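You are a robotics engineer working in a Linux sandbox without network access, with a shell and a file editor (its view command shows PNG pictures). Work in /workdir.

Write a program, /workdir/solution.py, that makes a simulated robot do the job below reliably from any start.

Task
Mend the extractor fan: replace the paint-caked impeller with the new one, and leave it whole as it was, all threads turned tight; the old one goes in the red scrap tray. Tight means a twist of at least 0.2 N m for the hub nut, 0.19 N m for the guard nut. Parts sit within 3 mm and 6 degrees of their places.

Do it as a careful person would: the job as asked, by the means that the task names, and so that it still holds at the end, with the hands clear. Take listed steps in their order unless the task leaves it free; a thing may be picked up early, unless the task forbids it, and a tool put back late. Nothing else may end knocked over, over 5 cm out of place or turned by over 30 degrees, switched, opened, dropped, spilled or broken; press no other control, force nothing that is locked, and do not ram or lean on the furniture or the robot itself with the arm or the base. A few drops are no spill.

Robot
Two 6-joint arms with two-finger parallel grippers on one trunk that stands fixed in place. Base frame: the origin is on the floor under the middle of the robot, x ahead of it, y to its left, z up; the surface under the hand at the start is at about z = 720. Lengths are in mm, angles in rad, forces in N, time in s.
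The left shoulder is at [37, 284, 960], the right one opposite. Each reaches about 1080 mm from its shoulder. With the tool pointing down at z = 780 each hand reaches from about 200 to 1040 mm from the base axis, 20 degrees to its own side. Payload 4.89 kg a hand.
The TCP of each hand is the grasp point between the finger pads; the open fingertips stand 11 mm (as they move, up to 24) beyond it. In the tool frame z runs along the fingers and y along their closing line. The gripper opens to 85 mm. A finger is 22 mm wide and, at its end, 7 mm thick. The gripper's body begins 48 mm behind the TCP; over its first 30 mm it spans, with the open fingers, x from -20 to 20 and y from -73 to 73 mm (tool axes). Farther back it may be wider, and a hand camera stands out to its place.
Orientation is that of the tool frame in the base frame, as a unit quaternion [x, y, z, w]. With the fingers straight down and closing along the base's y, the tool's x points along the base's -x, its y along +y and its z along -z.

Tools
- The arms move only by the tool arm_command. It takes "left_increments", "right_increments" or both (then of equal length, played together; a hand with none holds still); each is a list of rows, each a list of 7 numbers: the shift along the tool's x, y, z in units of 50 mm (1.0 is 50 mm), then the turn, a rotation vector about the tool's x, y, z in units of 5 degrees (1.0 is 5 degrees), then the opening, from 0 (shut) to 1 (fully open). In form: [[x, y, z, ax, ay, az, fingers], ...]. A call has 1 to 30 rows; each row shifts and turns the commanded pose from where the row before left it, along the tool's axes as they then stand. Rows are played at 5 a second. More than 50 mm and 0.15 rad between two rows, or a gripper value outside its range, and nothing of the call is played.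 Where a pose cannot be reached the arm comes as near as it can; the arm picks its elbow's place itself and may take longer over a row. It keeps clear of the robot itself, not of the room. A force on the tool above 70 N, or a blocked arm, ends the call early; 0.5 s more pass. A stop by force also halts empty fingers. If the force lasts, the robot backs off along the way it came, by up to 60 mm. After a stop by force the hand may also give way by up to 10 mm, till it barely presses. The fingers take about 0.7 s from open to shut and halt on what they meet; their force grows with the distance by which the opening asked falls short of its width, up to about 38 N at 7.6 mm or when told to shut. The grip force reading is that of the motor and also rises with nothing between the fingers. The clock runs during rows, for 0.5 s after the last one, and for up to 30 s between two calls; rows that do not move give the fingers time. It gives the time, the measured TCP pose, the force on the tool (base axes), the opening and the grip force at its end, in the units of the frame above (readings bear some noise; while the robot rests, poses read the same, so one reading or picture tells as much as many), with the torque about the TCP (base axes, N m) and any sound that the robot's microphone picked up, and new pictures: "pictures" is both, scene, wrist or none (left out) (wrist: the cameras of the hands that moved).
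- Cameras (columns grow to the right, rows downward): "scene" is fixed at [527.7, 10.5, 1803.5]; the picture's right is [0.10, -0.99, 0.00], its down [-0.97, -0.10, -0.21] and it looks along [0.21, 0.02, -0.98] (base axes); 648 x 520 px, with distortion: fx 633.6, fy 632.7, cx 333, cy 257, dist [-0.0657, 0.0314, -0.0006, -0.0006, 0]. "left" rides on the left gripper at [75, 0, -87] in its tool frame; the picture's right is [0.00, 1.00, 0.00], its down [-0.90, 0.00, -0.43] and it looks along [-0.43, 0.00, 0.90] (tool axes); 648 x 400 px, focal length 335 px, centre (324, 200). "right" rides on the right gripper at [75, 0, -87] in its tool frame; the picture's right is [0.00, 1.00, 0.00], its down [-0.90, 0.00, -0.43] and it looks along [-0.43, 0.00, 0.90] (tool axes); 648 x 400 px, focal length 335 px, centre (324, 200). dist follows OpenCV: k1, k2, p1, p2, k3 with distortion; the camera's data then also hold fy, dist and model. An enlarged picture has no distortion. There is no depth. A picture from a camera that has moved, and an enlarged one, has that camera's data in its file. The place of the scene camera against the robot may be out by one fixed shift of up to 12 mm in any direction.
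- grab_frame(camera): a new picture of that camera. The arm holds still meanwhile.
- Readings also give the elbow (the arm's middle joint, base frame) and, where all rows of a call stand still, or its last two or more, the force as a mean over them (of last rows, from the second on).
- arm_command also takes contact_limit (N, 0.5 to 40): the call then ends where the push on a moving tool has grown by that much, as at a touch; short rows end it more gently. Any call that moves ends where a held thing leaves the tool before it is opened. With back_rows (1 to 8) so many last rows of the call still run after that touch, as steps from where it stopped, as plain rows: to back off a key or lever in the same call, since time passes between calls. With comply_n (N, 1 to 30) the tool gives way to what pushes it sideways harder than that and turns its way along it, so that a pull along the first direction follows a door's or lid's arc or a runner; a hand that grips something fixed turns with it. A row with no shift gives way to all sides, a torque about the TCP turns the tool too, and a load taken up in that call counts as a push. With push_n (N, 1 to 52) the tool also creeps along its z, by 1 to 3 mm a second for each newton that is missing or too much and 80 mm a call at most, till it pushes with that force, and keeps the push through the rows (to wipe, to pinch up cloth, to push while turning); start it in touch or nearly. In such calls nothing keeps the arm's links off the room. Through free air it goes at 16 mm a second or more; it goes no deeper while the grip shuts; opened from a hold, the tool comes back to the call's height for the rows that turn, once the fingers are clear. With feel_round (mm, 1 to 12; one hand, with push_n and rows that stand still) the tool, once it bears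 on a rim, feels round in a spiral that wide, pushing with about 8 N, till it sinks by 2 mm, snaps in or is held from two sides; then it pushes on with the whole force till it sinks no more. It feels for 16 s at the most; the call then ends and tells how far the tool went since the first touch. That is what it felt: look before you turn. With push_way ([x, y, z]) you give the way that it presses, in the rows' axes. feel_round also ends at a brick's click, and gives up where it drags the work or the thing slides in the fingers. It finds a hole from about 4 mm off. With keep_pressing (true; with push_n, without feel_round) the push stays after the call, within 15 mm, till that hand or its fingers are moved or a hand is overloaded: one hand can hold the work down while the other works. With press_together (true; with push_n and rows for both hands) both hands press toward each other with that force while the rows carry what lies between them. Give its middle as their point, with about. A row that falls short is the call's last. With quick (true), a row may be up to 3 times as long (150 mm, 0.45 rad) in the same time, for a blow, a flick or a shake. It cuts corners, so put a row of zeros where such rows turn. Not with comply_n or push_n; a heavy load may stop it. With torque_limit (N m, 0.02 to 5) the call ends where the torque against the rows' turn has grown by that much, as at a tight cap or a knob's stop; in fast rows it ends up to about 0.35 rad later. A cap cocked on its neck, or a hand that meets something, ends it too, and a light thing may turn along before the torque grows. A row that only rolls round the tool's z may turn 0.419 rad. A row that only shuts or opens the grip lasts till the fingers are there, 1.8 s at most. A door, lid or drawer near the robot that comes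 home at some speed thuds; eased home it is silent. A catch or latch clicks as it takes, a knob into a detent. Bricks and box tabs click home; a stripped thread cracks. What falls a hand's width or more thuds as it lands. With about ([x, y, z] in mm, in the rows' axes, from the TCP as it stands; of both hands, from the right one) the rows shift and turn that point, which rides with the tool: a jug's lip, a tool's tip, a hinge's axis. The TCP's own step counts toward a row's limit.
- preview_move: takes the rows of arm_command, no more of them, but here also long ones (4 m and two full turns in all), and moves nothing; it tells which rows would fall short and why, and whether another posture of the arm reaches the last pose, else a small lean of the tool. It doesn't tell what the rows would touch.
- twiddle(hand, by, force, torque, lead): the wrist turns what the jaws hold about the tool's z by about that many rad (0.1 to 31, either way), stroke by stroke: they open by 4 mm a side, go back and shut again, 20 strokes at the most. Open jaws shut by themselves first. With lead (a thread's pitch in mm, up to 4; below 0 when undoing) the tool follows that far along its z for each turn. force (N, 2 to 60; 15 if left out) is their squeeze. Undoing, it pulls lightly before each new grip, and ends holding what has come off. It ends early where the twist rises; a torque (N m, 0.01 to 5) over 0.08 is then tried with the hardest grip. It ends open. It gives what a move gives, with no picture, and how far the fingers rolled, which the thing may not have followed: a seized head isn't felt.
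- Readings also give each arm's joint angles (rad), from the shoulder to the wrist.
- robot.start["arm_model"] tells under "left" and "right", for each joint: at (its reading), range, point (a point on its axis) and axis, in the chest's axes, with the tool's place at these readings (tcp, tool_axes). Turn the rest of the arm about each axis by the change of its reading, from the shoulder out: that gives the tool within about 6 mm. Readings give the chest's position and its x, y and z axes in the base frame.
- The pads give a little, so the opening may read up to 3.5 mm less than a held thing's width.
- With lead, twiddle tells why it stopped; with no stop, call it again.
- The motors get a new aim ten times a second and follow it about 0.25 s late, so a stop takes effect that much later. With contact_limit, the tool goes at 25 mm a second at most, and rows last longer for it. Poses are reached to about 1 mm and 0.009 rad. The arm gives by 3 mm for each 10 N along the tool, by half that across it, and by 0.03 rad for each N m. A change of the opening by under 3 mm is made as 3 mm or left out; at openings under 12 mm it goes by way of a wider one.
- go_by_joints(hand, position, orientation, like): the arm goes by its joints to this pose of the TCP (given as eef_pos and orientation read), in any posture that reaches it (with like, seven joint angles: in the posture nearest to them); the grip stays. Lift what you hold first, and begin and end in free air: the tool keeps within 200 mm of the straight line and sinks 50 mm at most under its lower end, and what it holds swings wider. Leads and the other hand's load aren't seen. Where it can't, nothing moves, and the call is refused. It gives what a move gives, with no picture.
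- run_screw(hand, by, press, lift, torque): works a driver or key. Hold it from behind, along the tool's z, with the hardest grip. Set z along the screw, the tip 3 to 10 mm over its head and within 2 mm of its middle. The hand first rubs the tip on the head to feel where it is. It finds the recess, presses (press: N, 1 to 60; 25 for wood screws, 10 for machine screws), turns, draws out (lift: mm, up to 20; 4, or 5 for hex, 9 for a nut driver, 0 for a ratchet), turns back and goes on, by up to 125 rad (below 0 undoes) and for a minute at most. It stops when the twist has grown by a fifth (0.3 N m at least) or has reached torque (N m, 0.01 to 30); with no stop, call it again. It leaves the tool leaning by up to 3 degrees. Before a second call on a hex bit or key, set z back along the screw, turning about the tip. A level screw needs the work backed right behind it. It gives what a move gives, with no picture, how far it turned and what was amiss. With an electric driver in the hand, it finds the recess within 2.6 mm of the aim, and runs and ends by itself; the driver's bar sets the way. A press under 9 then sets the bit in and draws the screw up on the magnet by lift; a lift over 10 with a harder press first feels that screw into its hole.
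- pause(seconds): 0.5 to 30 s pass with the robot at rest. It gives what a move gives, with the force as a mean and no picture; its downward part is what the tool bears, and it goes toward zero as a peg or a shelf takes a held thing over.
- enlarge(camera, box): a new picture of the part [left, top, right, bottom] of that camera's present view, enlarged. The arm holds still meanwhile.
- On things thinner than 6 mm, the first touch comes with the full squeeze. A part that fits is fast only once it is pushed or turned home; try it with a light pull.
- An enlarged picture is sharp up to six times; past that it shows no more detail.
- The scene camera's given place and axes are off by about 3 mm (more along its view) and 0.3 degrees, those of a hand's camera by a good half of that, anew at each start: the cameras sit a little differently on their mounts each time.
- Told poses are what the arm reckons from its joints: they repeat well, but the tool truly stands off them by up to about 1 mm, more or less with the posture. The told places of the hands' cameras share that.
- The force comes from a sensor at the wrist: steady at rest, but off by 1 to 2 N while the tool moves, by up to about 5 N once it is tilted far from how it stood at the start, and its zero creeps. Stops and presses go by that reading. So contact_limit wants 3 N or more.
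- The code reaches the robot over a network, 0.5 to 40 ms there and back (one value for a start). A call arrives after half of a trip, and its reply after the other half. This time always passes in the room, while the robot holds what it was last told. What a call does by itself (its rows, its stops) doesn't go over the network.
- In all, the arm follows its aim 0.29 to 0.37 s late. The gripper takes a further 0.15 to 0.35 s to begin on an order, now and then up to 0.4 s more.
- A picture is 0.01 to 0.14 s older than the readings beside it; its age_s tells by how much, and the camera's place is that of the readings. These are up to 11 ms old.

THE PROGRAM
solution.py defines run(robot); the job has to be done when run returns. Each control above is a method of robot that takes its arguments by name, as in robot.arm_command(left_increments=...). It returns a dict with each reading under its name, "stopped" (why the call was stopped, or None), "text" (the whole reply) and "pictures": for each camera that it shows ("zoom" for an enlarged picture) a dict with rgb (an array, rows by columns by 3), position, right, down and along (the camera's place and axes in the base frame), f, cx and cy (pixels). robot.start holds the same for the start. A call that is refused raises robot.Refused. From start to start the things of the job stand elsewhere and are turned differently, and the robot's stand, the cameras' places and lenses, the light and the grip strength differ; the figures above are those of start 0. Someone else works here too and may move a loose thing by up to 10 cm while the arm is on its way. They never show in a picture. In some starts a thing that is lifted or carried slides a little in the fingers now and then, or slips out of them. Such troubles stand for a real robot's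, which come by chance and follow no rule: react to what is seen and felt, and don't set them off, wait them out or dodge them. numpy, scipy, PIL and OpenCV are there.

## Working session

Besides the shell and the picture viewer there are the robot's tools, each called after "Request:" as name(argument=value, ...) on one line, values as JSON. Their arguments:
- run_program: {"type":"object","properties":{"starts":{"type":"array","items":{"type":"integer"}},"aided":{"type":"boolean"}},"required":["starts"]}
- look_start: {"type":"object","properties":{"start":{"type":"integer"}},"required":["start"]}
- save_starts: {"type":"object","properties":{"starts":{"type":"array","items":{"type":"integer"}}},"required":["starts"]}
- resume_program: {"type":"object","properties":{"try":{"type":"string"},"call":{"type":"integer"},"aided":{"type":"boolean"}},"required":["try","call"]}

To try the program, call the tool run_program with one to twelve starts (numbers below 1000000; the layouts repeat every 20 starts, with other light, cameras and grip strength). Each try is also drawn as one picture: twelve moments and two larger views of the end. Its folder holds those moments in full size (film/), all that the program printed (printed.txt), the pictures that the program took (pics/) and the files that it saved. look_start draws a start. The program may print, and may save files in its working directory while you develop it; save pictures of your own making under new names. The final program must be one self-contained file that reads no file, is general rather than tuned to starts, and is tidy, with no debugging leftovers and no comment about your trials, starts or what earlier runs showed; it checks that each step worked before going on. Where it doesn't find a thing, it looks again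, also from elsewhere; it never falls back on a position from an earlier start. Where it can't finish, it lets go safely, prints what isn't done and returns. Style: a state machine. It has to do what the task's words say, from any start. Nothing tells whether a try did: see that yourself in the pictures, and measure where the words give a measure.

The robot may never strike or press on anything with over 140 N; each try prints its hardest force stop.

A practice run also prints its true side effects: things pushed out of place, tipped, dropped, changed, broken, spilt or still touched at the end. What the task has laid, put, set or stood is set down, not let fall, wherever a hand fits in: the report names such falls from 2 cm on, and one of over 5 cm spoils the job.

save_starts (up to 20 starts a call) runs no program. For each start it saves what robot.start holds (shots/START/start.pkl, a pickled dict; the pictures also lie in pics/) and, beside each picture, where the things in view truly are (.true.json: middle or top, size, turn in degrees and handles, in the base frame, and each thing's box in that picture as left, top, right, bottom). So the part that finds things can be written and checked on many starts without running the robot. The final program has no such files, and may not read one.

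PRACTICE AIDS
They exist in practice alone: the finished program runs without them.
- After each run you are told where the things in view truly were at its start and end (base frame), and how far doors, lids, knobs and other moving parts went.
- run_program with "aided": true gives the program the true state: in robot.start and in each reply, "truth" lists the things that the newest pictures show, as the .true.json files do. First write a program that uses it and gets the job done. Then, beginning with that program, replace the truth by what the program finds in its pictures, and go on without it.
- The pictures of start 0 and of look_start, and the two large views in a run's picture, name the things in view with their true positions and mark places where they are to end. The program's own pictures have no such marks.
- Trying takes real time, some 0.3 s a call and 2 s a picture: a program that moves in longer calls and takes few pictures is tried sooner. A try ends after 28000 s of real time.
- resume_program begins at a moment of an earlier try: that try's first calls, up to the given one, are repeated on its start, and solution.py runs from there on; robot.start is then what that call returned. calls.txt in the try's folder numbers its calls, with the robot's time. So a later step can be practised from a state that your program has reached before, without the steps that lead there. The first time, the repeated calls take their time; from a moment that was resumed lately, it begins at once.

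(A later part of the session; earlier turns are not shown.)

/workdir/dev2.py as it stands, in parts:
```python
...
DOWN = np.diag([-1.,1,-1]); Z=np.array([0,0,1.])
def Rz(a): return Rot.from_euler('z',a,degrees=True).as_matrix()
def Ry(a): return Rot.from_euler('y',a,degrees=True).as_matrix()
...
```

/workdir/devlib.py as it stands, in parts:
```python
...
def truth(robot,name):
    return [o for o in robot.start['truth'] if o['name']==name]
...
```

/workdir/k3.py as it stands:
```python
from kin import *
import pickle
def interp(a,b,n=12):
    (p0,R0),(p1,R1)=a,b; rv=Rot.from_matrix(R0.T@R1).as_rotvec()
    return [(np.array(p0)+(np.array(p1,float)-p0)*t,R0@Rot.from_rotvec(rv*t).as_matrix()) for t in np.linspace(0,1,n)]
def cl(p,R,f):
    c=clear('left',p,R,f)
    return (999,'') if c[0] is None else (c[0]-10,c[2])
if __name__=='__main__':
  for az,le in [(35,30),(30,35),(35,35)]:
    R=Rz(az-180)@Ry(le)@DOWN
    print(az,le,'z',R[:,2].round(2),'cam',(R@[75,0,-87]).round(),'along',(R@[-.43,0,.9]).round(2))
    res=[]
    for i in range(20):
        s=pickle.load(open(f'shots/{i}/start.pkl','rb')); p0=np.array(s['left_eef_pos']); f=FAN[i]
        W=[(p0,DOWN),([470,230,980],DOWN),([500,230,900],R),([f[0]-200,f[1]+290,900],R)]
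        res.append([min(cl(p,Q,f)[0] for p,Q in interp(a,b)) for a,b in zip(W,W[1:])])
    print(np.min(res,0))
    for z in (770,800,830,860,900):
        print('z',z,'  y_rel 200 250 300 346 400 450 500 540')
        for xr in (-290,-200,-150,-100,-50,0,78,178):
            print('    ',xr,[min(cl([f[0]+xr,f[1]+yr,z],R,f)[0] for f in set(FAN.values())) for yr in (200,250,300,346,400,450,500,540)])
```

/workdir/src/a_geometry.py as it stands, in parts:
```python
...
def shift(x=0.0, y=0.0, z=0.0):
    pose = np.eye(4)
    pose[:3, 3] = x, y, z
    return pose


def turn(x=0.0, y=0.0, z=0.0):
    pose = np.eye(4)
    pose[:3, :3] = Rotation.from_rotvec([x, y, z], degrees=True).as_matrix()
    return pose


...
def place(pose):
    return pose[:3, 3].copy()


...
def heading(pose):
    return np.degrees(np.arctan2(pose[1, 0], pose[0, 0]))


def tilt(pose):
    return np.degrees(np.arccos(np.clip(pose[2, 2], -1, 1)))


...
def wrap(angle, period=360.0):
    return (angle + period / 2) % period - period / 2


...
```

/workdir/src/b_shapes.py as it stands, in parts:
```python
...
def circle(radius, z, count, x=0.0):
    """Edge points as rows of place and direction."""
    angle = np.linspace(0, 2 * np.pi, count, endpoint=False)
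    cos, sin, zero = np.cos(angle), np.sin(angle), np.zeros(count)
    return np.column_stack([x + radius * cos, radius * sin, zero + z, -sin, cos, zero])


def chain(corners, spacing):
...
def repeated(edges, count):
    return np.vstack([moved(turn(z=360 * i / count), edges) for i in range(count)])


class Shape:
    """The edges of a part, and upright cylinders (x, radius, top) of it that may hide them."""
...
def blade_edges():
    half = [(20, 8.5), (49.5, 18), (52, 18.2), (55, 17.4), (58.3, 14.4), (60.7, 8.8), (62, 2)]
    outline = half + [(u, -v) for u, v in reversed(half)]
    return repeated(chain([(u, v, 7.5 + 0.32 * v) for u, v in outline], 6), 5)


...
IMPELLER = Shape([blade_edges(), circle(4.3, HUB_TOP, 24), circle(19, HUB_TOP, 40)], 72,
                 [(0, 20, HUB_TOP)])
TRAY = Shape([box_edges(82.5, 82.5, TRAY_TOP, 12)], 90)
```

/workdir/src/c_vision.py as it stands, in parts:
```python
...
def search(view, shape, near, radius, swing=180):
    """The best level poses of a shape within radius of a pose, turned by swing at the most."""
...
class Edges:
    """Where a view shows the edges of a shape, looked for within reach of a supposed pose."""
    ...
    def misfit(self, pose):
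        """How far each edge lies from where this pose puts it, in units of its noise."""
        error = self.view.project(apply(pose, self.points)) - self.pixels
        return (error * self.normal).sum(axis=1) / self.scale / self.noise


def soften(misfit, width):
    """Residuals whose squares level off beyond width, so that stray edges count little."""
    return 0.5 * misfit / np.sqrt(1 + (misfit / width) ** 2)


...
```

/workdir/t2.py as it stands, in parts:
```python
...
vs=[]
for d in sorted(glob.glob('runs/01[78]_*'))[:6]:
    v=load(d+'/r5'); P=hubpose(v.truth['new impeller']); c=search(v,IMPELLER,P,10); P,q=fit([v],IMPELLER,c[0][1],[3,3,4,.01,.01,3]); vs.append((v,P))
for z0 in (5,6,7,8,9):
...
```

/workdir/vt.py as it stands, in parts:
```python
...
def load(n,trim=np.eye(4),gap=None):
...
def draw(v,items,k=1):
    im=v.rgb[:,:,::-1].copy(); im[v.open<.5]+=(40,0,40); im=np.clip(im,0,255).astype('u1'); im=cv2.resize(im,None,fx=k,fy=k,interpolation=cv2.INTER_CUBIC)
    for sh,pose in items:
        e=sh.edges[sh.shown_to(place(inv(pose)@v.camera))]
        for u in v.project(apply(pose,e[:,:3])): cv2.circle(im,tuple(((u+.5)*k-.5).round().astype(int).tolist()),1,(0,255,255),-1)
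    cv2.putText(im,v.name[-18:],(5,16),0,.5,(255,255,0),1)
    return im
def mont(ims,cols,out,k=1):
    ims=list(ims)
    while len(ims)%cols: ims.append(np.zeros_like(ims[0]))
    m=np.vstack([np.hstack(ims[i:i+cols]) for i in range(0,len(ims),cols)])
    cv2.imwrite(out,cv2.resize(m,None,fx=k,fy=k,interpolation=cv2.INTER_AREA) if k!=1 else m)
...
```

View /workdir/my/a.png

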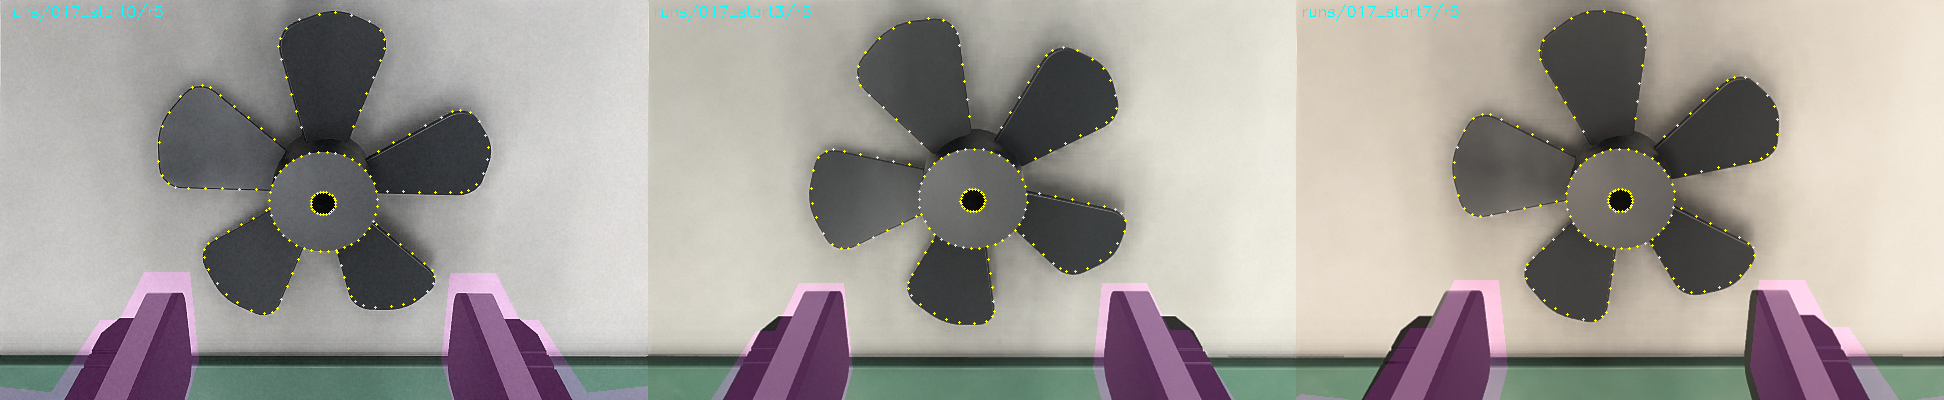

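```bash
cd /workdir; cat > t3.py <<'E'
from vt import *
def hubpose(o):
    a=np.radians(o['yaw']); c=o['centre']; return shift(c[0]-3.4*np.cos(a),c[1]-3.4*np.sin(a),c[2]-12)@turn(z=o['yaw'])
def mk(z0,sl,du=0,dv=0):
    half = [(20, 8.5), (49.5, 18), (52, 18.2), (55, 17.4), (58.3, 14.4), (60.7, 8.8), (62, 2)]
    half=[(u+du*(u>30),v+dv) for u,v in half]
    outline = half + [(u, -v) for u, v in reversed(half)]
    return Shape([repeated(chain([(u, v, z0 + sl * v) for u, v in outline], 6), 5), circle(4.3, HUB_TOP, 24), circle(19, HUB_TOP, 40)], 72,[(0, 20, HUB_TOP)])
vs=[];S=mk(9,.28)
for d in sorted(glob.glob('runs/01[78]_*'))[:8]:
  for n in ('r5','l5b','r7'):
    v=load(d+'/'+n); P=hubpose(v.truth['new impeller']); c=search(v,S,P,10,10); P,q=fit([v],S,c[0][1],[3,3,4,.01,.01,3]); vs.append((v,P))
x=np.array([9,.28,0,0.])
for it in range(3):
    S=mk(*x); Ps=[fit([v],S,P,[3,3,4,.01,.01,3],(1.2,.7))[0] for v,P in vs]; Es=[Edges(v,S,P,.8) for (v,_),P in zip(vs,Ps)]
    idx=[[np.linalg.norm(S.edges[:,:3]-p,axis=1).argmin() for p in E.points] for E in Es]
    def res(y):
        S2=mk(*y[:4]); out=[]
        if len(S2.edges)!=len(S.edges): S2=S
        for k,(E,P) in enumerate(zip(Es,Ps)):
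            E.points=S2.edges[idx[k],:3]; out.append(soften(E.misfit(P@shift(*y[4+3*k:7+3*k])),2))
        return np.concatenate(out)
    y=least_squares(res,np.r_[x,np.zeros(3*len(vs))]).x; x=y[:4]; print(x)
S=mk(*x); print(np.array([fit([v],S,P,[3,3,4,.01,.01,3])[1] for v,P in vs]))
E
python3 t3.py
```

```text
[8.6  0.28 0.13 0.12]
[8.59 0.28 0.14 0.12]
[8.59 0.28 0.14 0.13]
[0.96 0.94 0.96 0.96 0.97 0.93 0.96 0.98 0.89 0.95 0.95 0.93 0.96 0.96 0.93 0.97 0.96 0.92 0.94 0.97 0.92 0.96 0.96 0.93]
```

```bash
cd /workdir; python3 - <<'E'
s=open('src/b_shapes.py').read()
s=s.replace("half = [(20, 8.5), (49.5, 18), (52, 18.2), (55, 17.4), (58.3, 14.4), (60.7, 8.8), (62, 2)]","half = [(20, 8.6), (49.6, 18.1), (52, 18.3), (55, 17.5), (58.4, 14.5), (60.8, 8.9), (62.1, 2)]").replace("7.5 + 0.32 * v","8.6 + 0.28 * v")
open('src/b_shapes.py','w').write(s)
E
cat > t4.py <<'E'
from vt import *
def hubpose(o):
    a=np.radians(o['yaw']); c=o['centre']; return shift(c[0]-3.4*np.cos(a),c[1]-3.4*np.sin(a),c[2]-12)@turn(z=o['yaw'])
ims=[]
for d in sorted(glob.glob('runs/01[78]_*')):
    v=load(d+'/l0'); F=np.array(load(d+'/r0').truth['fan housing']['centre']); t=time.time()
    c=search(v,IMPELLER,shift(F[0]-140,F[1]+330,726),200); t=time.time()-t
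    o=v.truth['new impeller']; T=hubpose(o)
    P,q=fit([v],IMPELLER,c[0][1],[5,5,5,6,6,4],(4,2,1))
    v2=load(d+'/l2b'); P2,q2=fit([v2],IMPELLER,P,[5,5,5,6,6,4],(4,2,1,.7))
    print(d[-7:],'%.1f'%t,np.array([s for s,_ in c]),place(P)-place(T),'%.1f %.2f'%(tilt(P),q),place(P2)-place(T),'%.1f/%d %.1f %.2f'%(tilt(P2),o['tilt'],wrap(heading(P2)-o['yaw'],72),q2),end=' | ')
    v=load(d+'/l1'); c=search(v,TRAY,shift(F[0]+50,F[1]+320,728),150); P,q=fit([v],TRAY,c[0][1],[5,5,3,.01,.01,4],(3,2,1))
    print(np.array([s for s,_ in c]),place(P)-v.truth['fan scrap']['top'],'%.2f'%q)
    if len(ims)<6: ims+=[draw(v,[(TRAY,P)])]
mont(ims,3,'my/a.png',.8)
E
python3 t4.py
```

```text
_start0 0.2 [0.86 0.23 0.22 0.2 ] [ 1.34 -0.02 -2.5 ] 0.4 0.97 [ 0.75  0.73 -3.3 ] 0.2/0 -0.3 0.95 | [0.98 0.68 0.64 0.36] [-1.51  0.17 -8.47] 0.92
_start3 0.2 [0.7  0.2  0.2  0.19] [ 1.59 -1.05 -0.4 ] 8.5 0.95 [ 1.42 -1.17  0.34] 8.4/9 -0.1 0.91 | [0.99 0.69 0.69 0.46] [-0.95  0.96 -7.76] 0.82
_start7 0.2 [0.76 0.18 0.17 0.17] [ 0.36 -1.03 -0.3 ] 4.3 0.98 [ 0.07 -1.02  0.9 ] 4.5/5 0.1 0.88 | [0.99 0.47 0.42 0.41] [-1.22 -0.87 -4.29] 1.00
start21 0.2 [0.76 0.19 0.18 0.18] [ 0.29 -0.9  -0.41] 0.4 0.95 [-0.11 -0.91  0.21] 0.1/0 0.3 0.89 | [0.99 0.68 0.65 0.51] [-0.02 -1.09 -4.79] 0.88
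start22 0.2 [0.83 0.22 0.21 0.2 ] [0.65 0.13 0.39] 0.4 0.95 [0.25 0.46 0.09] 0.1/0 -0.3 0.95 | [0.99 0.68 0.68 0.38] [-0.74  0.29 -5.11] 0.86
start24 0.2 [0.57 0.18 0.18 0.17] [ 1.65 -1.92 -4.11] 9.7 0.96 [ 0.46 -1.54 -3.88] 9.9/10 -0.2 0.92 | [0.98 0.67 0.57 0.36] [-1.49  0.48 -8.16] 0.92
start25 0.2 [0.85 0.25 0.23 0.22] [-1.15 -1.02 -2.99] 0.6 0.96 [-1.24 -1.21 -2.45] 0.3/0 -0.1 0.91 | [0.98 0.67 0.66 0.5 ] [-1.47 -1.66 -7.75] 0.90
start26 0.2 [0.8  0.19 0.18 0.17] [1.44 0.35 0.42] 0.3 0.95 [1.29 0.06 0.94] 0.1/0 0.0 0.95 | [0.99 0.68 0.67 0.35] [ 0.35  0.48 -3.82] 0.89
start28 0.2 [0.86 0.24 0.21 0.21] [ 0.8  -0.36 -0.87] 0.4 1.00 [ 0.98 -0.38 -1.1 ] 0.1/0 -0.2 0.91 | [0.98 0.69 0.66 0.34] [ 0.9   0.   -6.55] 0.80
start29 0.2 [0.75 0.21 0.21 0.19] [ 3.42 -2.14  0.71] 9.7 0.99 [ 2.96 -1.63  1.09] 9.8/10 -0.0 0.95 | [0.99 0.73 0.69 0.38] [-0.11 -1.23 -4.35] 0.82
start30 0.2 [0.69 0.2  0.19 0.18] [1.02 0.83 2.36] 10.4 0.97 [1.42 1.26 2.39] 10.6/11 0.3 0.94 | [0.99 0.7  0.59 0.41] [-0.73  0.43 -6.55] 0.82
start31 0.2 [0.76 0.19 0.18 0.17] [ 0.62 -0.93 -1.54] 0.1 0.98 [ 0.56 -0.89 -1.36] 0.2/0 0.6 0.93 | [0.99 0.69 0.67 0.37] [-0.97 -0.34 -6.41] 0.80
start32 0.2 [0.54 0.21 0.19 0.19] [ 1.45 -2.79  0.01] 10.7 0.91 [ 1.24 -3.2   0.52] 10.8/11 -0.5 0.90 | [0.99 0.67 0.52 0.39] [-0.5  -0.56 -5.45] 0.85
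start35 0.2 [0.83 0.2  0.19 0.19] [3.27 0.64 2.12] 0.4 0.95 [2.78 0.39 2.47] 0.2/0 -0.2 0.88 | [0.98 0.71 0.49 0.37] [ 5.35  0.62 -5.02] 1.00
start37 0.2 [0.83 0.22 0.19 0.18] [ 3.15  2.08 -4.05] 0.7 0.94 [ 2.92  1.95 -3.79] 0.2/0 -0.5 0.90 | [0.98 0.66 0.64 0.35] [ 0.6   1.51 -8.99] 0.94
```

View /workdir/my/a.png

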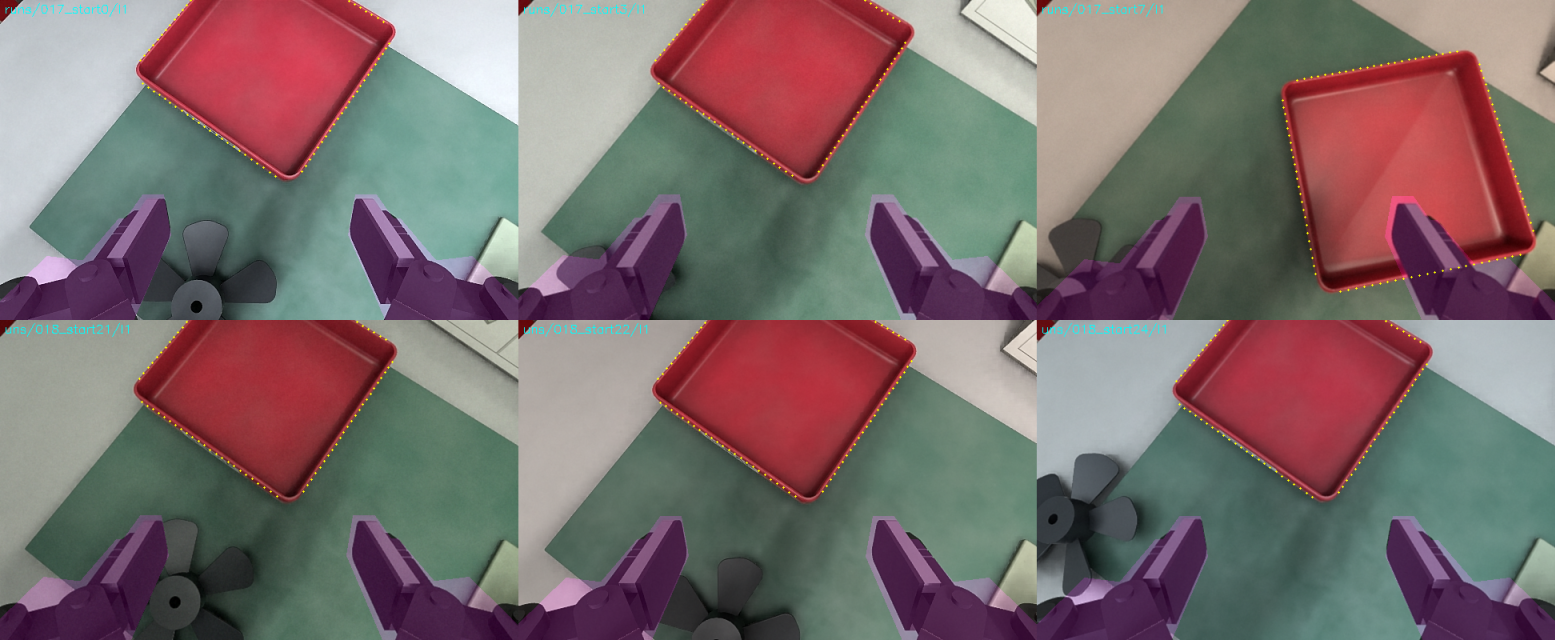

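```bash
cd /workdir; python3 - <<'E'
from k3 import *
for az,le in [(35,42)]:
    R=Rz(az-180)@Ry(le)@DOWN
    print(az,le,'z',R[:,2].round(2),'cam',(R@[75,0,-87]).round(),'along',(R@[-.43,0,.9]).round(2))
    for z in (770,810,840,900):
        print('z',z,'  y_rel 200 300 346 400 450 500 540')
        for xr in (-200,-130,-50,0,78,130,178):
            print('    ',xr,[min(cl([f[0]+xr,f[1]+yr,z],R,f)[0] for f in set(FAN.values())) for yr in (200,300,346,400,450,500,540)])
import pickle
s=pickle.load(open('shots/0/start.pkl','rb')); print(s.keys()); print({k:(v if k!='joints' else v[:2]) for k,v in s['arm_model']['right'].items()} if isinstance(s['arm_model']['right'],dict) else s['arm_model']['right'][:2])
E
grep -h "stopped" runs/*/printed.txt | sed 's/.*stopped/stopped/; s/row [0-9]*//' | cut -c1-70 | sort | uniq -c | sort -rn | head
```

```text
35 42 z [ 0.55  0.38 -0.74] cam [ -2.  -1. 115.] along [ 0.23  0.16 -0.96]
z 770   y_rel 200 300 346 400 450 500 540
     -200 [268, 232, 222, 192, 173, 165, 162]
     -130 [233, 192, 180, 175, 153, 118, 96]
     -50 [197, 149, 133, 123, 113, 67, 32]
     0 [178, 125, 107, 93, 92, 50, 11]
     78 [153, 97, 74, 56, 51, 48, 8]
     130 [142, 84, 60, 39, 32, 15, 13]
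     178 [141, 78, 54, 31, 22, -17, -34]
z 810   y_rel 200 300 346 400 450 500 540
     -200 [254, 211, 193, 159, 137, 127, 127]
     -130 [226, 172, 159, 150, 126, 115, 96]
     -50 [192, 140, 120, 111, 112, 67, 32]
     0 [173, 117, 96, 81, 79, 50, 11]
     78 [150, 89, 63, 41, 33, 38, 8]
     130 [136, 75, 48, 22, 12, 15, 13]
     178 [131, 68, 40, 12, 0, -17, -34]
z 840   y_rel 200 300 346 400 450 500 540
     -200 [244, 199, 175, 137, 111, 100, 99]
     -130 [214, 156, 142, 126, 98, 85, 80]
     -50 [189, 121, 99, 87, 92, 63, 31]
     0 [170, 109, 84, 66, 64, 50, 11]
     78 [145, 82, 55, 28, 18, 23, 8]
     130 [134, 71, 41, 10, -5, -2, 2]
     178 [126, 62, 33, 0, -17, -17, -34]
z 900   y_rel 200 300 346 400 450 500 540
     -200 [233, 183, 147, 102, 67, 50, 50]
     -130 [201, 136, 119, 87, 48, 26, 25]
     -50 [178, 95, 66, 49, 48, 25, 2]
     0 [168, 83, 47, 17, 16, 25, -2]
     78 [141, 74, 40, 2, -19, -14, -10]
     130 [134, 61, 28, -11, -38, -39, -35]
     178 [122, 58, 22, -17, -45, -50, -48]
dict_keys(['stopped', 'text', 'clock', 'left_eef_pos', 'left_orientation', 'left_contact_force', 'left_wrist_torque', 'left_finger_gap', 'left_grasp_force', 'left_joint angles', 'left_elbow', 'right_eef_pos', 'right_orientation', 'right_contact_force', 'right_wrist_torque', 'right_finger_gap', 'right_grasp_force', 'right_joint angles', 'right_elbow', 'chest position', 'chest axes', 'pictures', 'arm_model'])
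{'at': [-0.02339, 0.23597, 0.0, 1.54549, 1.78181, 1.5708, -0.02269], 'range': [[-2.96706, 2.96706], [-1.65806, 1.95477], [0.0, 0.0], [0.03491, 2.86234], [-1.15192, 4.76475], [-2.96706, 2.96706], [-3.05433, 3.05433]], 'point': [[60.0, -420.0, 0.0], [63.2, -282.0, 0.0], [63.2, -282.0, 0.0], [159.5, -415.3, 413.2], [542.7, -424.3, 331.3], [545.7, -297.4, 331.3], [645.7, -299.7, 231.3]], 'axis': [[0.0, 0.0, 1.0], [0.0234, 0.9997, 0.0], [0.0, 0.0, 0.0], [0.0234, 0.9997, 0.0], [-0.0234, -0.9997, 0.0], [-0.9997, 0.0234, -0.0004], [0.0004, 0.0, -1.0]], 'slides': [False, False, False, False, False, False, False], 'tcp': [645.8, -299.7, 89.3], 'tool_axes': [[-1.0, 0.0007, -0.0004], [0.0007, 1.0, 0.0], [0.0004, 0.0, -1.0]]}
     30 stopped in  (left hand): the force on the tool changed 
     14 stopped in  (right hand): the force on the tool changed
      6 stopped in  (right hand): the force on the tool changed by as much as 
      4 stopped in  (right hand): the force on the tool changed by as mu
      4 stopped in  (right hand): it sank and bears again, or is held fro
      3 stopped in  (left hand): the force on the tool changed by as muc
      2 stopped: it has come off its thread and is still held']
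      2 stopped in  (right hand): the force on the tool changed by as muc
      2 stopped in  (left hand): the arm was blocked (forearm on something out
      1 stopped: it has come off its thread and is still held
```

```bash
cd /workdir && ls && cat src/a_geometry.py && cat src/b_shapes.py
```

```text
dev2.py
devlib.py
drift.py
e1.py
e10.py
e2.py
e3.py
e4.py
e5.py
e6.py
e7.py
e8.py
e9.py
k2.py
k3.py
kin.py
mk.sh
mont.py
my
ortho.py
pics
runs
shots
solution.py
src
start0
t1.py
t2.py
t3.py
t4.py
tri.py
vt.py
import cv2
import numpy as np
from scipy.optimize import least_squares
from scipy.spatial.transform import Rotation

# ---------------------------------------------------------------------------------------------
# Geometry. Poses are 4 x 4 matrices; lengths are in mm and angles in degrees.
# ---------------------------------------------------------------------------------------------

inv = np.linalg.inv


def shift(x=0.0, y=0.0, z=0.0):
    pose = np.eye(4)
    pose[:3, 3] = x, y, z
    return pose


def turn(x=0.0, y=0.0, z=0.0):
    pose = np.eye(4)
    pose[:3, :3] = Rotation.from_rotvec([x, y, z], degrees=True).as_matrix()
    return pose


def nudge(six):
    return shift(*six[:3]) @ turn(*six[3:])


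def place(pose):
    return pose[:3, 3].copy()


def rotvec(pose):
    return Rotation.from_matrix(pose[:3, :3]).as_rotvec(degrees=True)


def heading(pose):
    return np.degrees(np.arctan2(pose[1, 0], pose[0, 0]))


def tilt(pose):
    return np.degrees(np.arccos(np.clip(pose[2, 2], -1, 1)))


def level(pose):
    return shift(*place(pose)) @ turn(z=heading(pose))


def apply(pose, points):
    return np.asarray(points, float) @ pose[:3, :3].T + pose[:3, 3]


def apart(a, b):
    """Distance between two poses as seen from above."""
    return np.hypot(*(a[:2, 3] - b[:2, 3]))


def wrap(angle, period=360.0):
    return (angle + period / 2) % period - period / 2


def unit(vectors):
    return vectors / np.maximum(np.linalg.norm(vectors, axis=-1, keepdims=True), 1e-9)


# ---------------------------------------------------------------------------------------------
# Shapes. Each part has its origin under its middle, on what it stands on.
# ---------------------------------------------------------------------------------------------

STUD_SPAN = 86.0
PLATE_TOP = 4.0
RING_TOP, STUD_TOP = 74.0, 83.0
MOTOR_TOP, SHAFT_TOP = 28.0, 59.0
TAB_TOP, BOSS_TOP = 3.0, 18.0
NUT_TOP, HUB_TOP = 16.0, 24.0
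TRAY_FLOOR, TRAY_TOP = 4.0, 30.0


def circle(radius, z, count, x=0.0):
    """Edge points as rows of place and direction."""
    angle = np.linspace(0, 2 * np.pi, count, endpoint=False)
    cos, sin, zero = np.cos(angle), np.sin(angle), np.zeros(count)
    return np.column_stack([x + radius * cos, radius * sin, zero + z, -sin, cos, zero])


def chain(corners, spacing):
    corners = np.array(corners, float)
    rows = []
    for start, end in zip(corners, corners[1:]):
        count = max(1, round(np.linalg.norm(end - start) / spacing))
        rows += [[*(start + (end - start) * (i + 0.5) / count), *unit(end - start)]
                 for i in range(count)]
    return np.array(rows)


def moved(pose, edges):
    return np.hstack([apply(pose, edges[:, :3]), edges[:, 3:] @ pose[:3, :3].T])


def repeated(edges, count):
    return np.vstack([moved(turn(z=360 * i / count), edges) for i in range(count)])


class Shape:
    """The edges of a part, and upright cylinders (x, radius, top) of it that may hide them."""

    def __init__(self, edges, period, solids=()):
        self.edges = np.vstack(edges)
        self.period = period
        self.solids = solids
        self.radius = np.hypot(*self.edges[:, :2].T).max()

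    def shown_to(self, eye):
        points = self.edges[:, :3]
        ray = eye - points
        shown = np.ones(len(points), bool)
        for x, radius, top in self.solids:
            rise = np.clip((top - points[:, 2]) / np.maximum(ray[:, 2], 1), 0, 1)
            path = points[:, :2] + np.linspace(0, 1, 12)[:, None, None] * rise[:, None] * ray[:, :2]
            inside = (np.linalg.norm(path - [x, 0], axis=2) < radius).any(axis=0)
            shown &= ~(inside & (points[:, 2] < top - 2))
        return shown


def blade_edges():
    half = [(20, 8.6), (49.6, 18.1), (52, 18.3), (55, 17.5), (58.4, 14.5), (60.8, 8.9), (62.1, 2)]
    outline = half + [(u, -v) for u, v in reversed(half)]
    return repeated(chain([(u, v, 8.6 + 0.28 * v) for u, v in outline], 6), 5)


def box_edges(x, y, z, corner):
    return repeated(np.vstack([chain([(x, corner - y, z), (x, y - corner, z)], 6),
                               chain([(x - corner, y, z), (corner - x, y, z)], 6)]), 2)


def nut_edges(radius):
    return np.vstack([circle(3.0, NUT_TOP, 24), circle(radius, NUT_TOP, 36)])


def on_studs(edges, z):
    return repeated(moved(shift(STUD_SPAN, 0, z), edges), 2)


PLATE_EDGES = box_edges(100, 80, PLATE_TOP, 3)
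TAB_EDGES = np.vstack([circle(4.0, TAB_TOP, 20),
                       chain([(-10, 10, TAB_TOP), (12, 10, TAB_TOP), (12, -10, TAB_TOP),
                              (-10, -10, TAB_TOP)], 4)])


def housing_solids(ring, post, top):
    return [(0, ring, top), (STUD_SPAN, post, top), (-STUD_SPAN, post, top)]


CLOSED_FAN = Shape([PLATE_EDGES, on_studs(nut_edges(12.0), RING_TOP + TAB_TOP)], 180,
                   housing_solids(76, 16, RING_TOP + 10))
GUARDED_FAN = Shape([PLATE_EDGES], 180, housing_solids(76, 17, RING_TOP + 19))
OPEN_FAN = Shape([PLATE_EDGES, circle(70, RING_TOP, 50), circle(73, RING_TOP, 50),
                  on_studs(circle(9.5, 0, 24), RING_TOP)], 180, housing_solids(75, 12, RING_TOP))
GUARD = Shape([on_studs(TAB_EDGES, 0), circle(17.5, BOSS_TOP, 40)], 180, [(0, 21, BOSS_TOP)])
GUARD_NUT = Shape([nut_edges(12.0)], None)
HUB_NUT = Shape([nut_edges(13.0)], None)
IMPELLER = Shape([blade_edges(), circle(4.3, HUB_TOP, 24), circle(19, HUB_TOP, 40)], 72,
                 [(0, 20, HUB_TOP)])
TRAY = Shape([box_edges(82.5, 82.5, TRAY_TOP, 12)], 90)
```

```bash
cd /workdir && cat src/c_vision.py && cat vt.py && cat dev2.py && cat mk.sh
```

```text
# ---------------------------------------------------------------------------------------------
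# Vision: a coarse search for a shape on a level plane, then a fit of its edges in the picture.
# ---------------------------------------------------------------------------------------------

BRIGHTNESS_AND_HUE = np.array([[1 / 3, 1 / 3, 1 / 3], [0.8, -0.8, 0], [0, -0.8, 0.8]], np.float32)


def finger_reach(gap):
    """How far the fingertips stand beyond the TCP at this opening."""
    return np.interp(gap, [0, 26, 38, 47, 60, 85], [24.3, 23.8, 22.8, 21.4, 18.9, 11])


class View:
    """A hand camera's picture, with the camera's pose and a mask of what the fingers hide."""

    def __init__(self, picture, tool, gap, trim):
        self.rgb = np.asarray(picture["rgb"], np.float32)
        self.image = cv2.GaussianBlur(self.rgb @ BRIGHTNESS_AND_HUE.T, (0, 0), 0.8)
        self.focal = picture["f"]
        self.centre = np.array([picture["cx"], picture["cy"]]) - 0.5
        told = shift(*picture["position"])
        axes = np.column_stack([picture[name] for name in ("right", "down", "along")])
        told[:3, :3] = Rotation.from_matrix(axes).as_matrix()
        self.tool = tool
        self.camera = tool @ trim @ inv(tool) @ told
        self.world = inv(self.camera)
        self.open = np.ones(self.rgb.shape[:2], np.float32)
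        tip, half = finger_reach(gap), gap / 2
        for side in (1, -1):
            self.cover(tool, [(11, half - 1, tip), (11, half + 8, tip),
                              (11, half - 1, tip - 42), (11, half + 8, tip - 42)], side)
            self.cover(tool, [(7, half, tip - 11), (7, half + 14, tip - 11),
                              (7, half + 16, tip - 42), (7, half, tip - 42)], side)
            self.cover(tool, [(15, half - 1, tip - 42), (15, half + 20, tip - 39),
                              (15, 65, -62), (15, 12 + half / 2, -62)], side)

    def cover(self, tool, corners, side):
        box = [(sign * x, side * y, z) for x, y, z in corners for sign in (1, -1)]
        hull = cv2.convexHull(self.project(apply(tool, box)).astype(np.int32))
        cv2.fillConvexPoly(self.open, hull, 0)

    def project(self, points):
        local = apply(self.world, points)
        return self.focal * local[..., :2] / np.maximum(local[..., 2:], 1) + self.centre

    @staticmethod
    def sample(image, pixels):
        return cv2.remap(image, pixels.astype(np.float32), None, cv2.INTER_LINEAR)

    def shows(self, pixels):
        return self.sample(self.open, pixels) > 0.99

    def scale(self, points):
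        """Pixels to the mm at these points."""
        return self.focal / np.maximum(apply(self.world, points)[..., 2], 1)

    def edge_map(self, centre, count, cell):
        """Edge directions (as doubled angles) on a level grid about centre, and what is in view."""
        steps = (np.arange(2 * count + 1) - count) * cell
        grid = centre + np.stack(np.broadcast_arrays(steps[:, None], steps, 0.0), axis=-1)
        pixels = self.project(grid)
        blur = max(0.5 * cell * self.scale(centre), 0.3)
        flat = self.sample(cv2.GaussianBlur(self.image, (0, 0), blur), pixels)
        flat /= np.maximum(cv2.blur(flat[..., :1], (5, 5))[..., None], 0) + 25
        dx, dy = (cv2.Sobel(flat, -1, *order, scale=1 / 8) for order in ((0, 1), (1, 0)))
        xx, yy, xy = (dx * dx).sum(-1), (dy * dy).sum(-1), (dx * dy).sum(-1)
        shown = cv2.erode(self.shows(pixels).astype(np.float32), np.ones((3, 3)))
        weight = shown / (xx + yy + 0.02 ** 2)
        return (yy - xx) * weight, -2 * xy * weight, shown


def search(view, shape, near, radius, swing=180):
    """The best level poses of a shape within radius of a pose, turned by swing at the most."""
    cell = float(np.clip(shape.radius / 20, 0.6, 2.0))
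    reach, margin = int(radius / cell) + 1, int(shape.radius / cell) + 2
    heights = np.round(shape.edges[:, 2] / 4) * 4
    maps = {h: view.edge_map(place(near) + [0, 0, shape.edges[heights == h, 2].mean()],
                             reach + margin, cell) for h in set(heights)}
    span = min(swing, shape.period / 2) if shape.period else 0
    turns = np.linspace(-span, span, 1 + 2 * round(np.radians(span) * shape.radius / (2.4 * cell)))
    size = 2 * reach + 1
    best, best_heading = np.full((size, size), -1.0), np.zeros((size, size))
    for angle in heading(near) + turns:
        edges = moved(turn(z=angle), shape.edges)
        doubled = 2 * np.arctan2(edges[:, 4], edges[:, 3])
        total, seen = np.zeros((2, size, size), np.float32)
        shown = shape.shown_to(place(inv(shift(*place(near)) @ turn(z=angle)) @ view.camera))
        corners = np.round(edges[:, :2] / cell).astype(int) + margin
        for (i, j), h, way in zip(corners[shown], heights[shown], doubled[shown]):
            cos, sin, visible = (layer[i:i + size, j:j + size] for layer in maps[h])
            total += cos * np.float32(np.cos(way)) + sin * np.float32(np.sin(way))
            seen += visible
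        score = total / np.maximum(seen, 0.6 * shown.sum())
        best_heading[score > best] = angle
        best = np.maximum(best, score)
    found = []
    for _ in range(4):
        i, j = np.unravel_index(best.argmax(), best.shape)
        offset = shift((i - reach) * cell, (j - reach) * cell)
        found.append((best[i, j], offset @ shift(*place(near)) @ turn(z=best_heading[i, j])))
        cv2.circle(best, (int(j), int(i)), max(margin // 2, 3), -1, -1)
    return found


class Edges:
    """Where a view shows the edges of a shape, looked for within reach of a supposed pose."""

    def __init__(self, view, shape, pose, reach):
        local = shape.edges[shape.shown_to(place(inv(pose) @ view.camera))]
        edges = moved(pose, local)
        pixels, scale = view.project(edges[:, :3]), view.scale(edges[:, :3])
        normal = unit(view.project(edges[:, :3] + 0.1 * edges[:, 3:]) - pixels)[:, ::-1] * [1, -1]
        span = max(reach * np.median(scale), 2.0)
        steps = np.arange(-span - 1, span + 1.01, 0.5)
        lines = pixels[:, None] + steps[:, None] * normal[:, None]
        beside = normal[:, None, ::-1] * [1, -1]
        profile = sum(view.sample(view.image, lines + k * beside) for k in (-1.5, 0, 1.5)) / 3
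        slope = np.linalg.norm(profile[:, 2:] - profile[:, :-2], axis=-1)
        strength = slope / (profile[:, 1:-1, 0] + 25)
        peak = (slope[:, 1:-1] >= slope[:, :-2]) & (slope[:, 1:-1] > slope[:, 2:])
        merit = peak * np.sqrt(strength[:, 1:-1]) * np.exp(-(steps[2:-2] / span) ** 2)
        rows, at = np.arange(len(edges)), merit.argmax(axis=1) + 1
        before, top, after = (slope[rows, at + k] for k in (-1, 0, 1))
        fine = 0.25 * (after - before) / np.maximum(2 * top - before - after, 1e-6)
        visible = view.shows(lines).all(axis=1)
        keep = visible & (merit.max(axis=1) > 0.1)
        self.view, self.visible = view, visible.sum()
        self.points, self.normal, self.scale = local[keep, :3], normal[keep], scale[keep]
        self.pixels = pixels[keep] + (steps[at + 1] + fine)[keep, None] * normal[keep]
        self.noise = np.maximum(0.15, 0.4 / self.scale)

    def misfit(self, pose):
        """How far each edge lies from where this pose puts it, in units of its noise."""
        error = self.view.project(apply(pose, self.points)) - self.pixels
        return (error * self.normal).sum(axis=1) / self.scale / self.noise


def soften(misfit, width):
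    """Residuals whose squares level off beyond width, so that stray edges count little."""
    return 0.5 * misfit / np.sqrt(1 + (misfit / width) ** 2)


def fit(views, shape, guess, slack, reaches=(2.5, 1.2, 0.7)):
    """The pose near a guess that suits the views best, and the share of edges that bear it out.

    slack holds the standard deviations of the guess: three shifts, three turns.
    """
    slack, change, pose = np.array(slack, float), np.zeros(6), guess
    for reach in reaches:
        found = [Edges(view, shape, pose, reach) for view in views]

        def residuals(trial):
            trial_pose = guess @ nudge(trial * slack)
            return np.concatenate([soften(e.misfit(trial_pose), 2 * reach) for e in found] + [trial])

        change = least_squares(residuals, change, method="lm").x
        pose = guess @ nudge(change * slack)
    agreeing = sum((np.abs(edges.misfit(pose)) < 2.5).sum() for edges in found)
    visible = sum(edges.visible for edges in found)
    return pose, agreeing / max(visible, 0.25 * len(shape.edges) * len(views))


import pickle,glob,time,os
for f in ('a_geometry','b_shapes','c_vision'): exec(open(f'/workdir/src/{f}.py').read())
np.set_printoptions(suppress=True,precision=2,linewidth=200)
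def load(n,trim=np.eye(4),gap=None):
    p=pickle.load(open(n+'.pkl','rb'))
    if 'rgb' not in p: p['rgb']=cv2.imread(n+'.png')[:,:,::-1].copy()
    if 'tcp' in p: T=shift(*p['tcp']); T[:3,:3]=p['R']
    elif 'tool' in p: T=p['tool']
    else:
        C=shift(*p['position']); C[:3,:3]=Rotation.from_matrix(np.column_stack([p['right'],p['down'],p['along']])).as_matrix()
        M=shift(75,0,-87); M[:3,:3]=Rotation.from_matrix(np.array([[0,1,0],[-.9026,0,-.4305],[-.4305,0,.9026]]).T).as_matrix(); T=C@inv(M)
    v=View(p,T,p.get('gap',85) if gap is None else gap,p.get('trim',trim)); v.truth={}; v.name=n
    for o in p.get('truth') or []: v.truth.setdefault(o['name'],o)
    return v
def draw(v,items,k=1):
    im=v.rgb[:,:,::-1].copy(); im[v.open<.5]+=(40,0,40); im=np.clip(im,0,255).astype('u1'); im=cv2.resize(im,None,fx=k,fy=k,interpolation=cv2.INTER_CUBIC)
    for sh,pose in items:
        e=sh.edges[sh.shown_to(place(inv(pose)@v.camera))]
        for u in v.project(apply(pose,e[:,:3])): cv2.circle(im,tuple(((u+.5)*k-.5).round().astype(int).tolist()),1,(0,255,255),-1)
    cv2.putText(im,v.name[-18:],(5,16),0,.5,(255,255,0),1)
    return im
def mont(ims,cols,out,k=1):
    ims=list(ims)
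    while len(ims)%cols: ims.append(np.zeros_like(ims[0]))
    m=np.vstack([np.hstack(ims[i:i+cols]) for i in range(0,len(ims),cols)])
    cv2.imwrite(out,cv2.resize(m,None,fx=k,fy=k,interpolation=cv2.INTER_AREA) if k!=1 else m)
def six(P): return np.r_[place(P),tilt(P),heading(P)]
import numpy as np, cv2, pickle, time
from scipy.spatial.transform import Rotation as Rot
np.set_printoptions(suppress=True,precision=1,linewidth=200)
DOWN = np.diag([-1.,1,-1]); Z=np.array([0,0,1.])
def Rz(a): return Rot.from_euler('z',a,degrees=True).as_matrix()
def Ry(a): return Rot.from_euler('y',a,degrees=True).as_matrix()
T0=time.time()
TRUTH={}
def note(r):
    seen={}
    for o in r.get('truth') or []:
        n=o['name']; k=seen[n]=seen.get(n,-1)+1
        if 'centre' not in o and 'top' not in o: continue
        v=(*o.get('centre',o.get('top')),o.get('yaw'),o.get('tilt'))
        if n=='guard nut': n+=str(k)
        if TRUTH.get(n)!=v: print('        T',n,v)
        TRUTH[n]=v
class Arm:
    def __init__(s,robot,side):
        s.robot,s.side,s.r=robot,side,robot.start
        s.p,s.R=s.mp,s.mR; s.opening=min(1.,round(s.gap/85,2))
    mp=property(lambda s:np.array(s.r[s.side+'_eef_pos']))
    mR=property(lambda s:Rot.from_quat(s.r[s.side+'_orientation']).as_matrix())
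    gap=property(lambda s:s.r[s.side+'_finger_gap'])
    def play(s,rows,tag='',**k):
        s.r=r=s.robot.arm_command(**{s.side+'_increments':rows},pictures='none',**k); h=s.side
        s.opening=rows[-1][6]; return r
    def log(s,tag):
        r=s.r;h=s.side
        print(h[0],tag,'t=%.1f/%.0f'%(r['clock'],time.time()-T0),s.mp,'e',s.mp-s.p,np.degrees(Rot.from_matrix(s.mR@s.R.T).as_rotvec()),'F',r[h+'_contact_force'],'Tz',r[h+'_wrist_torque'][2],'gap',s.gap,r[h+'_grasp_force'],'j6',r[h+'_joint angles'][-1],(r['stopped'] or '')[:60])
        e=[l for l in r['text'].split('\n') if l and not l.startswith(('left_','right_','chest','clock','stopped','right joints allow','left joints allow'))]
        if e: print('     ',e)
        note(r)
    def move(s,p=None,R=None,opening=None,step=40,tag='move',**k):
        p=s.p if p is None else np.array(p,float); R=s.R if R is None else R; o=s.opening if opening is None else opening
        d=p-s.p; rv=Rot.from_matrix(s.R.T@R).as_rotvec()
        n=max(1,int(np.ceil(max(np.linalg.norm(d)/step,np.linalg.norm(rv)/.14))))
        for i0 in range(0,n,30):
            rows=[];p0=s.p.copy()
            for i in range(i0,min(n,i0+30)):
                rows.append([*map(float,s.R.T@d/n/50),*map(float,np.degrees(rv/n)/5),float(o)])
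                s.p=s.p+d/n; s.R=s.R@Rot.from_rotvec(rv/n).as_matrix()
            r=s.play(rows,**k)
            if r['stopped']:
                if np.linalg.norm(rv)<1e-3 and np.linalg.norm(d)>0:
                    u=d/np.linalg.norm(d); s.p=p0+u*((s.mp-p0)@u)
                else: s.p,s.R=s.mp,s.mR
                break
        s.log(tag); return r['stopped']
    def grip(s,o): return s.move(opening=o,tag='grip')
    def keep(s,n,r,c):
        p=dict(r['pictures'][c]); p['tcp']=s.mp;p['R']=s.mR;p['cmd']=(s.p,s.R);p['gap']=s.gap;p['truth']=r.get('truth'); note(r)
        cv2.imwrite(n+'.png',p['rgb'][:,:,::-1]); del p['rgb']; pickle.dump(p,open(n+'.pkl','wb')); return p
    def snap(s,n): return s.keep(n,s.robot.grab_frame(camera=s.side),s.side)
    def zoom(s,n,X,half):
        R=s.mR; d=R.T@(np.array(X)-s.mp)-[75,0,-87]; dist=d@[-.4305,0,.9026]
        u=324+335.2*d[1]/dist; v=200+335.2*(d@[-.9026,0,-.4305])/dist; w=half/dist*335.2
        box=[int(max(0,u-w*1.62)),int(max(0,v-w)),int(min(648,u+w*1.62)),int(min(400,v+w))]
        return s.keep(n,s.robot.enlarge(camera=s.side,box=box),'zoom')
def hub(name):
    x,y,z,yaw,tilt=TRUTH[name]; a=np.radians(yaw)
    return np.array([x-3.4*np.cos(a),y-3.4*np.sin(a),z+12])
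#!/bin/bash
cat dev2.py $1 > solution.py
```

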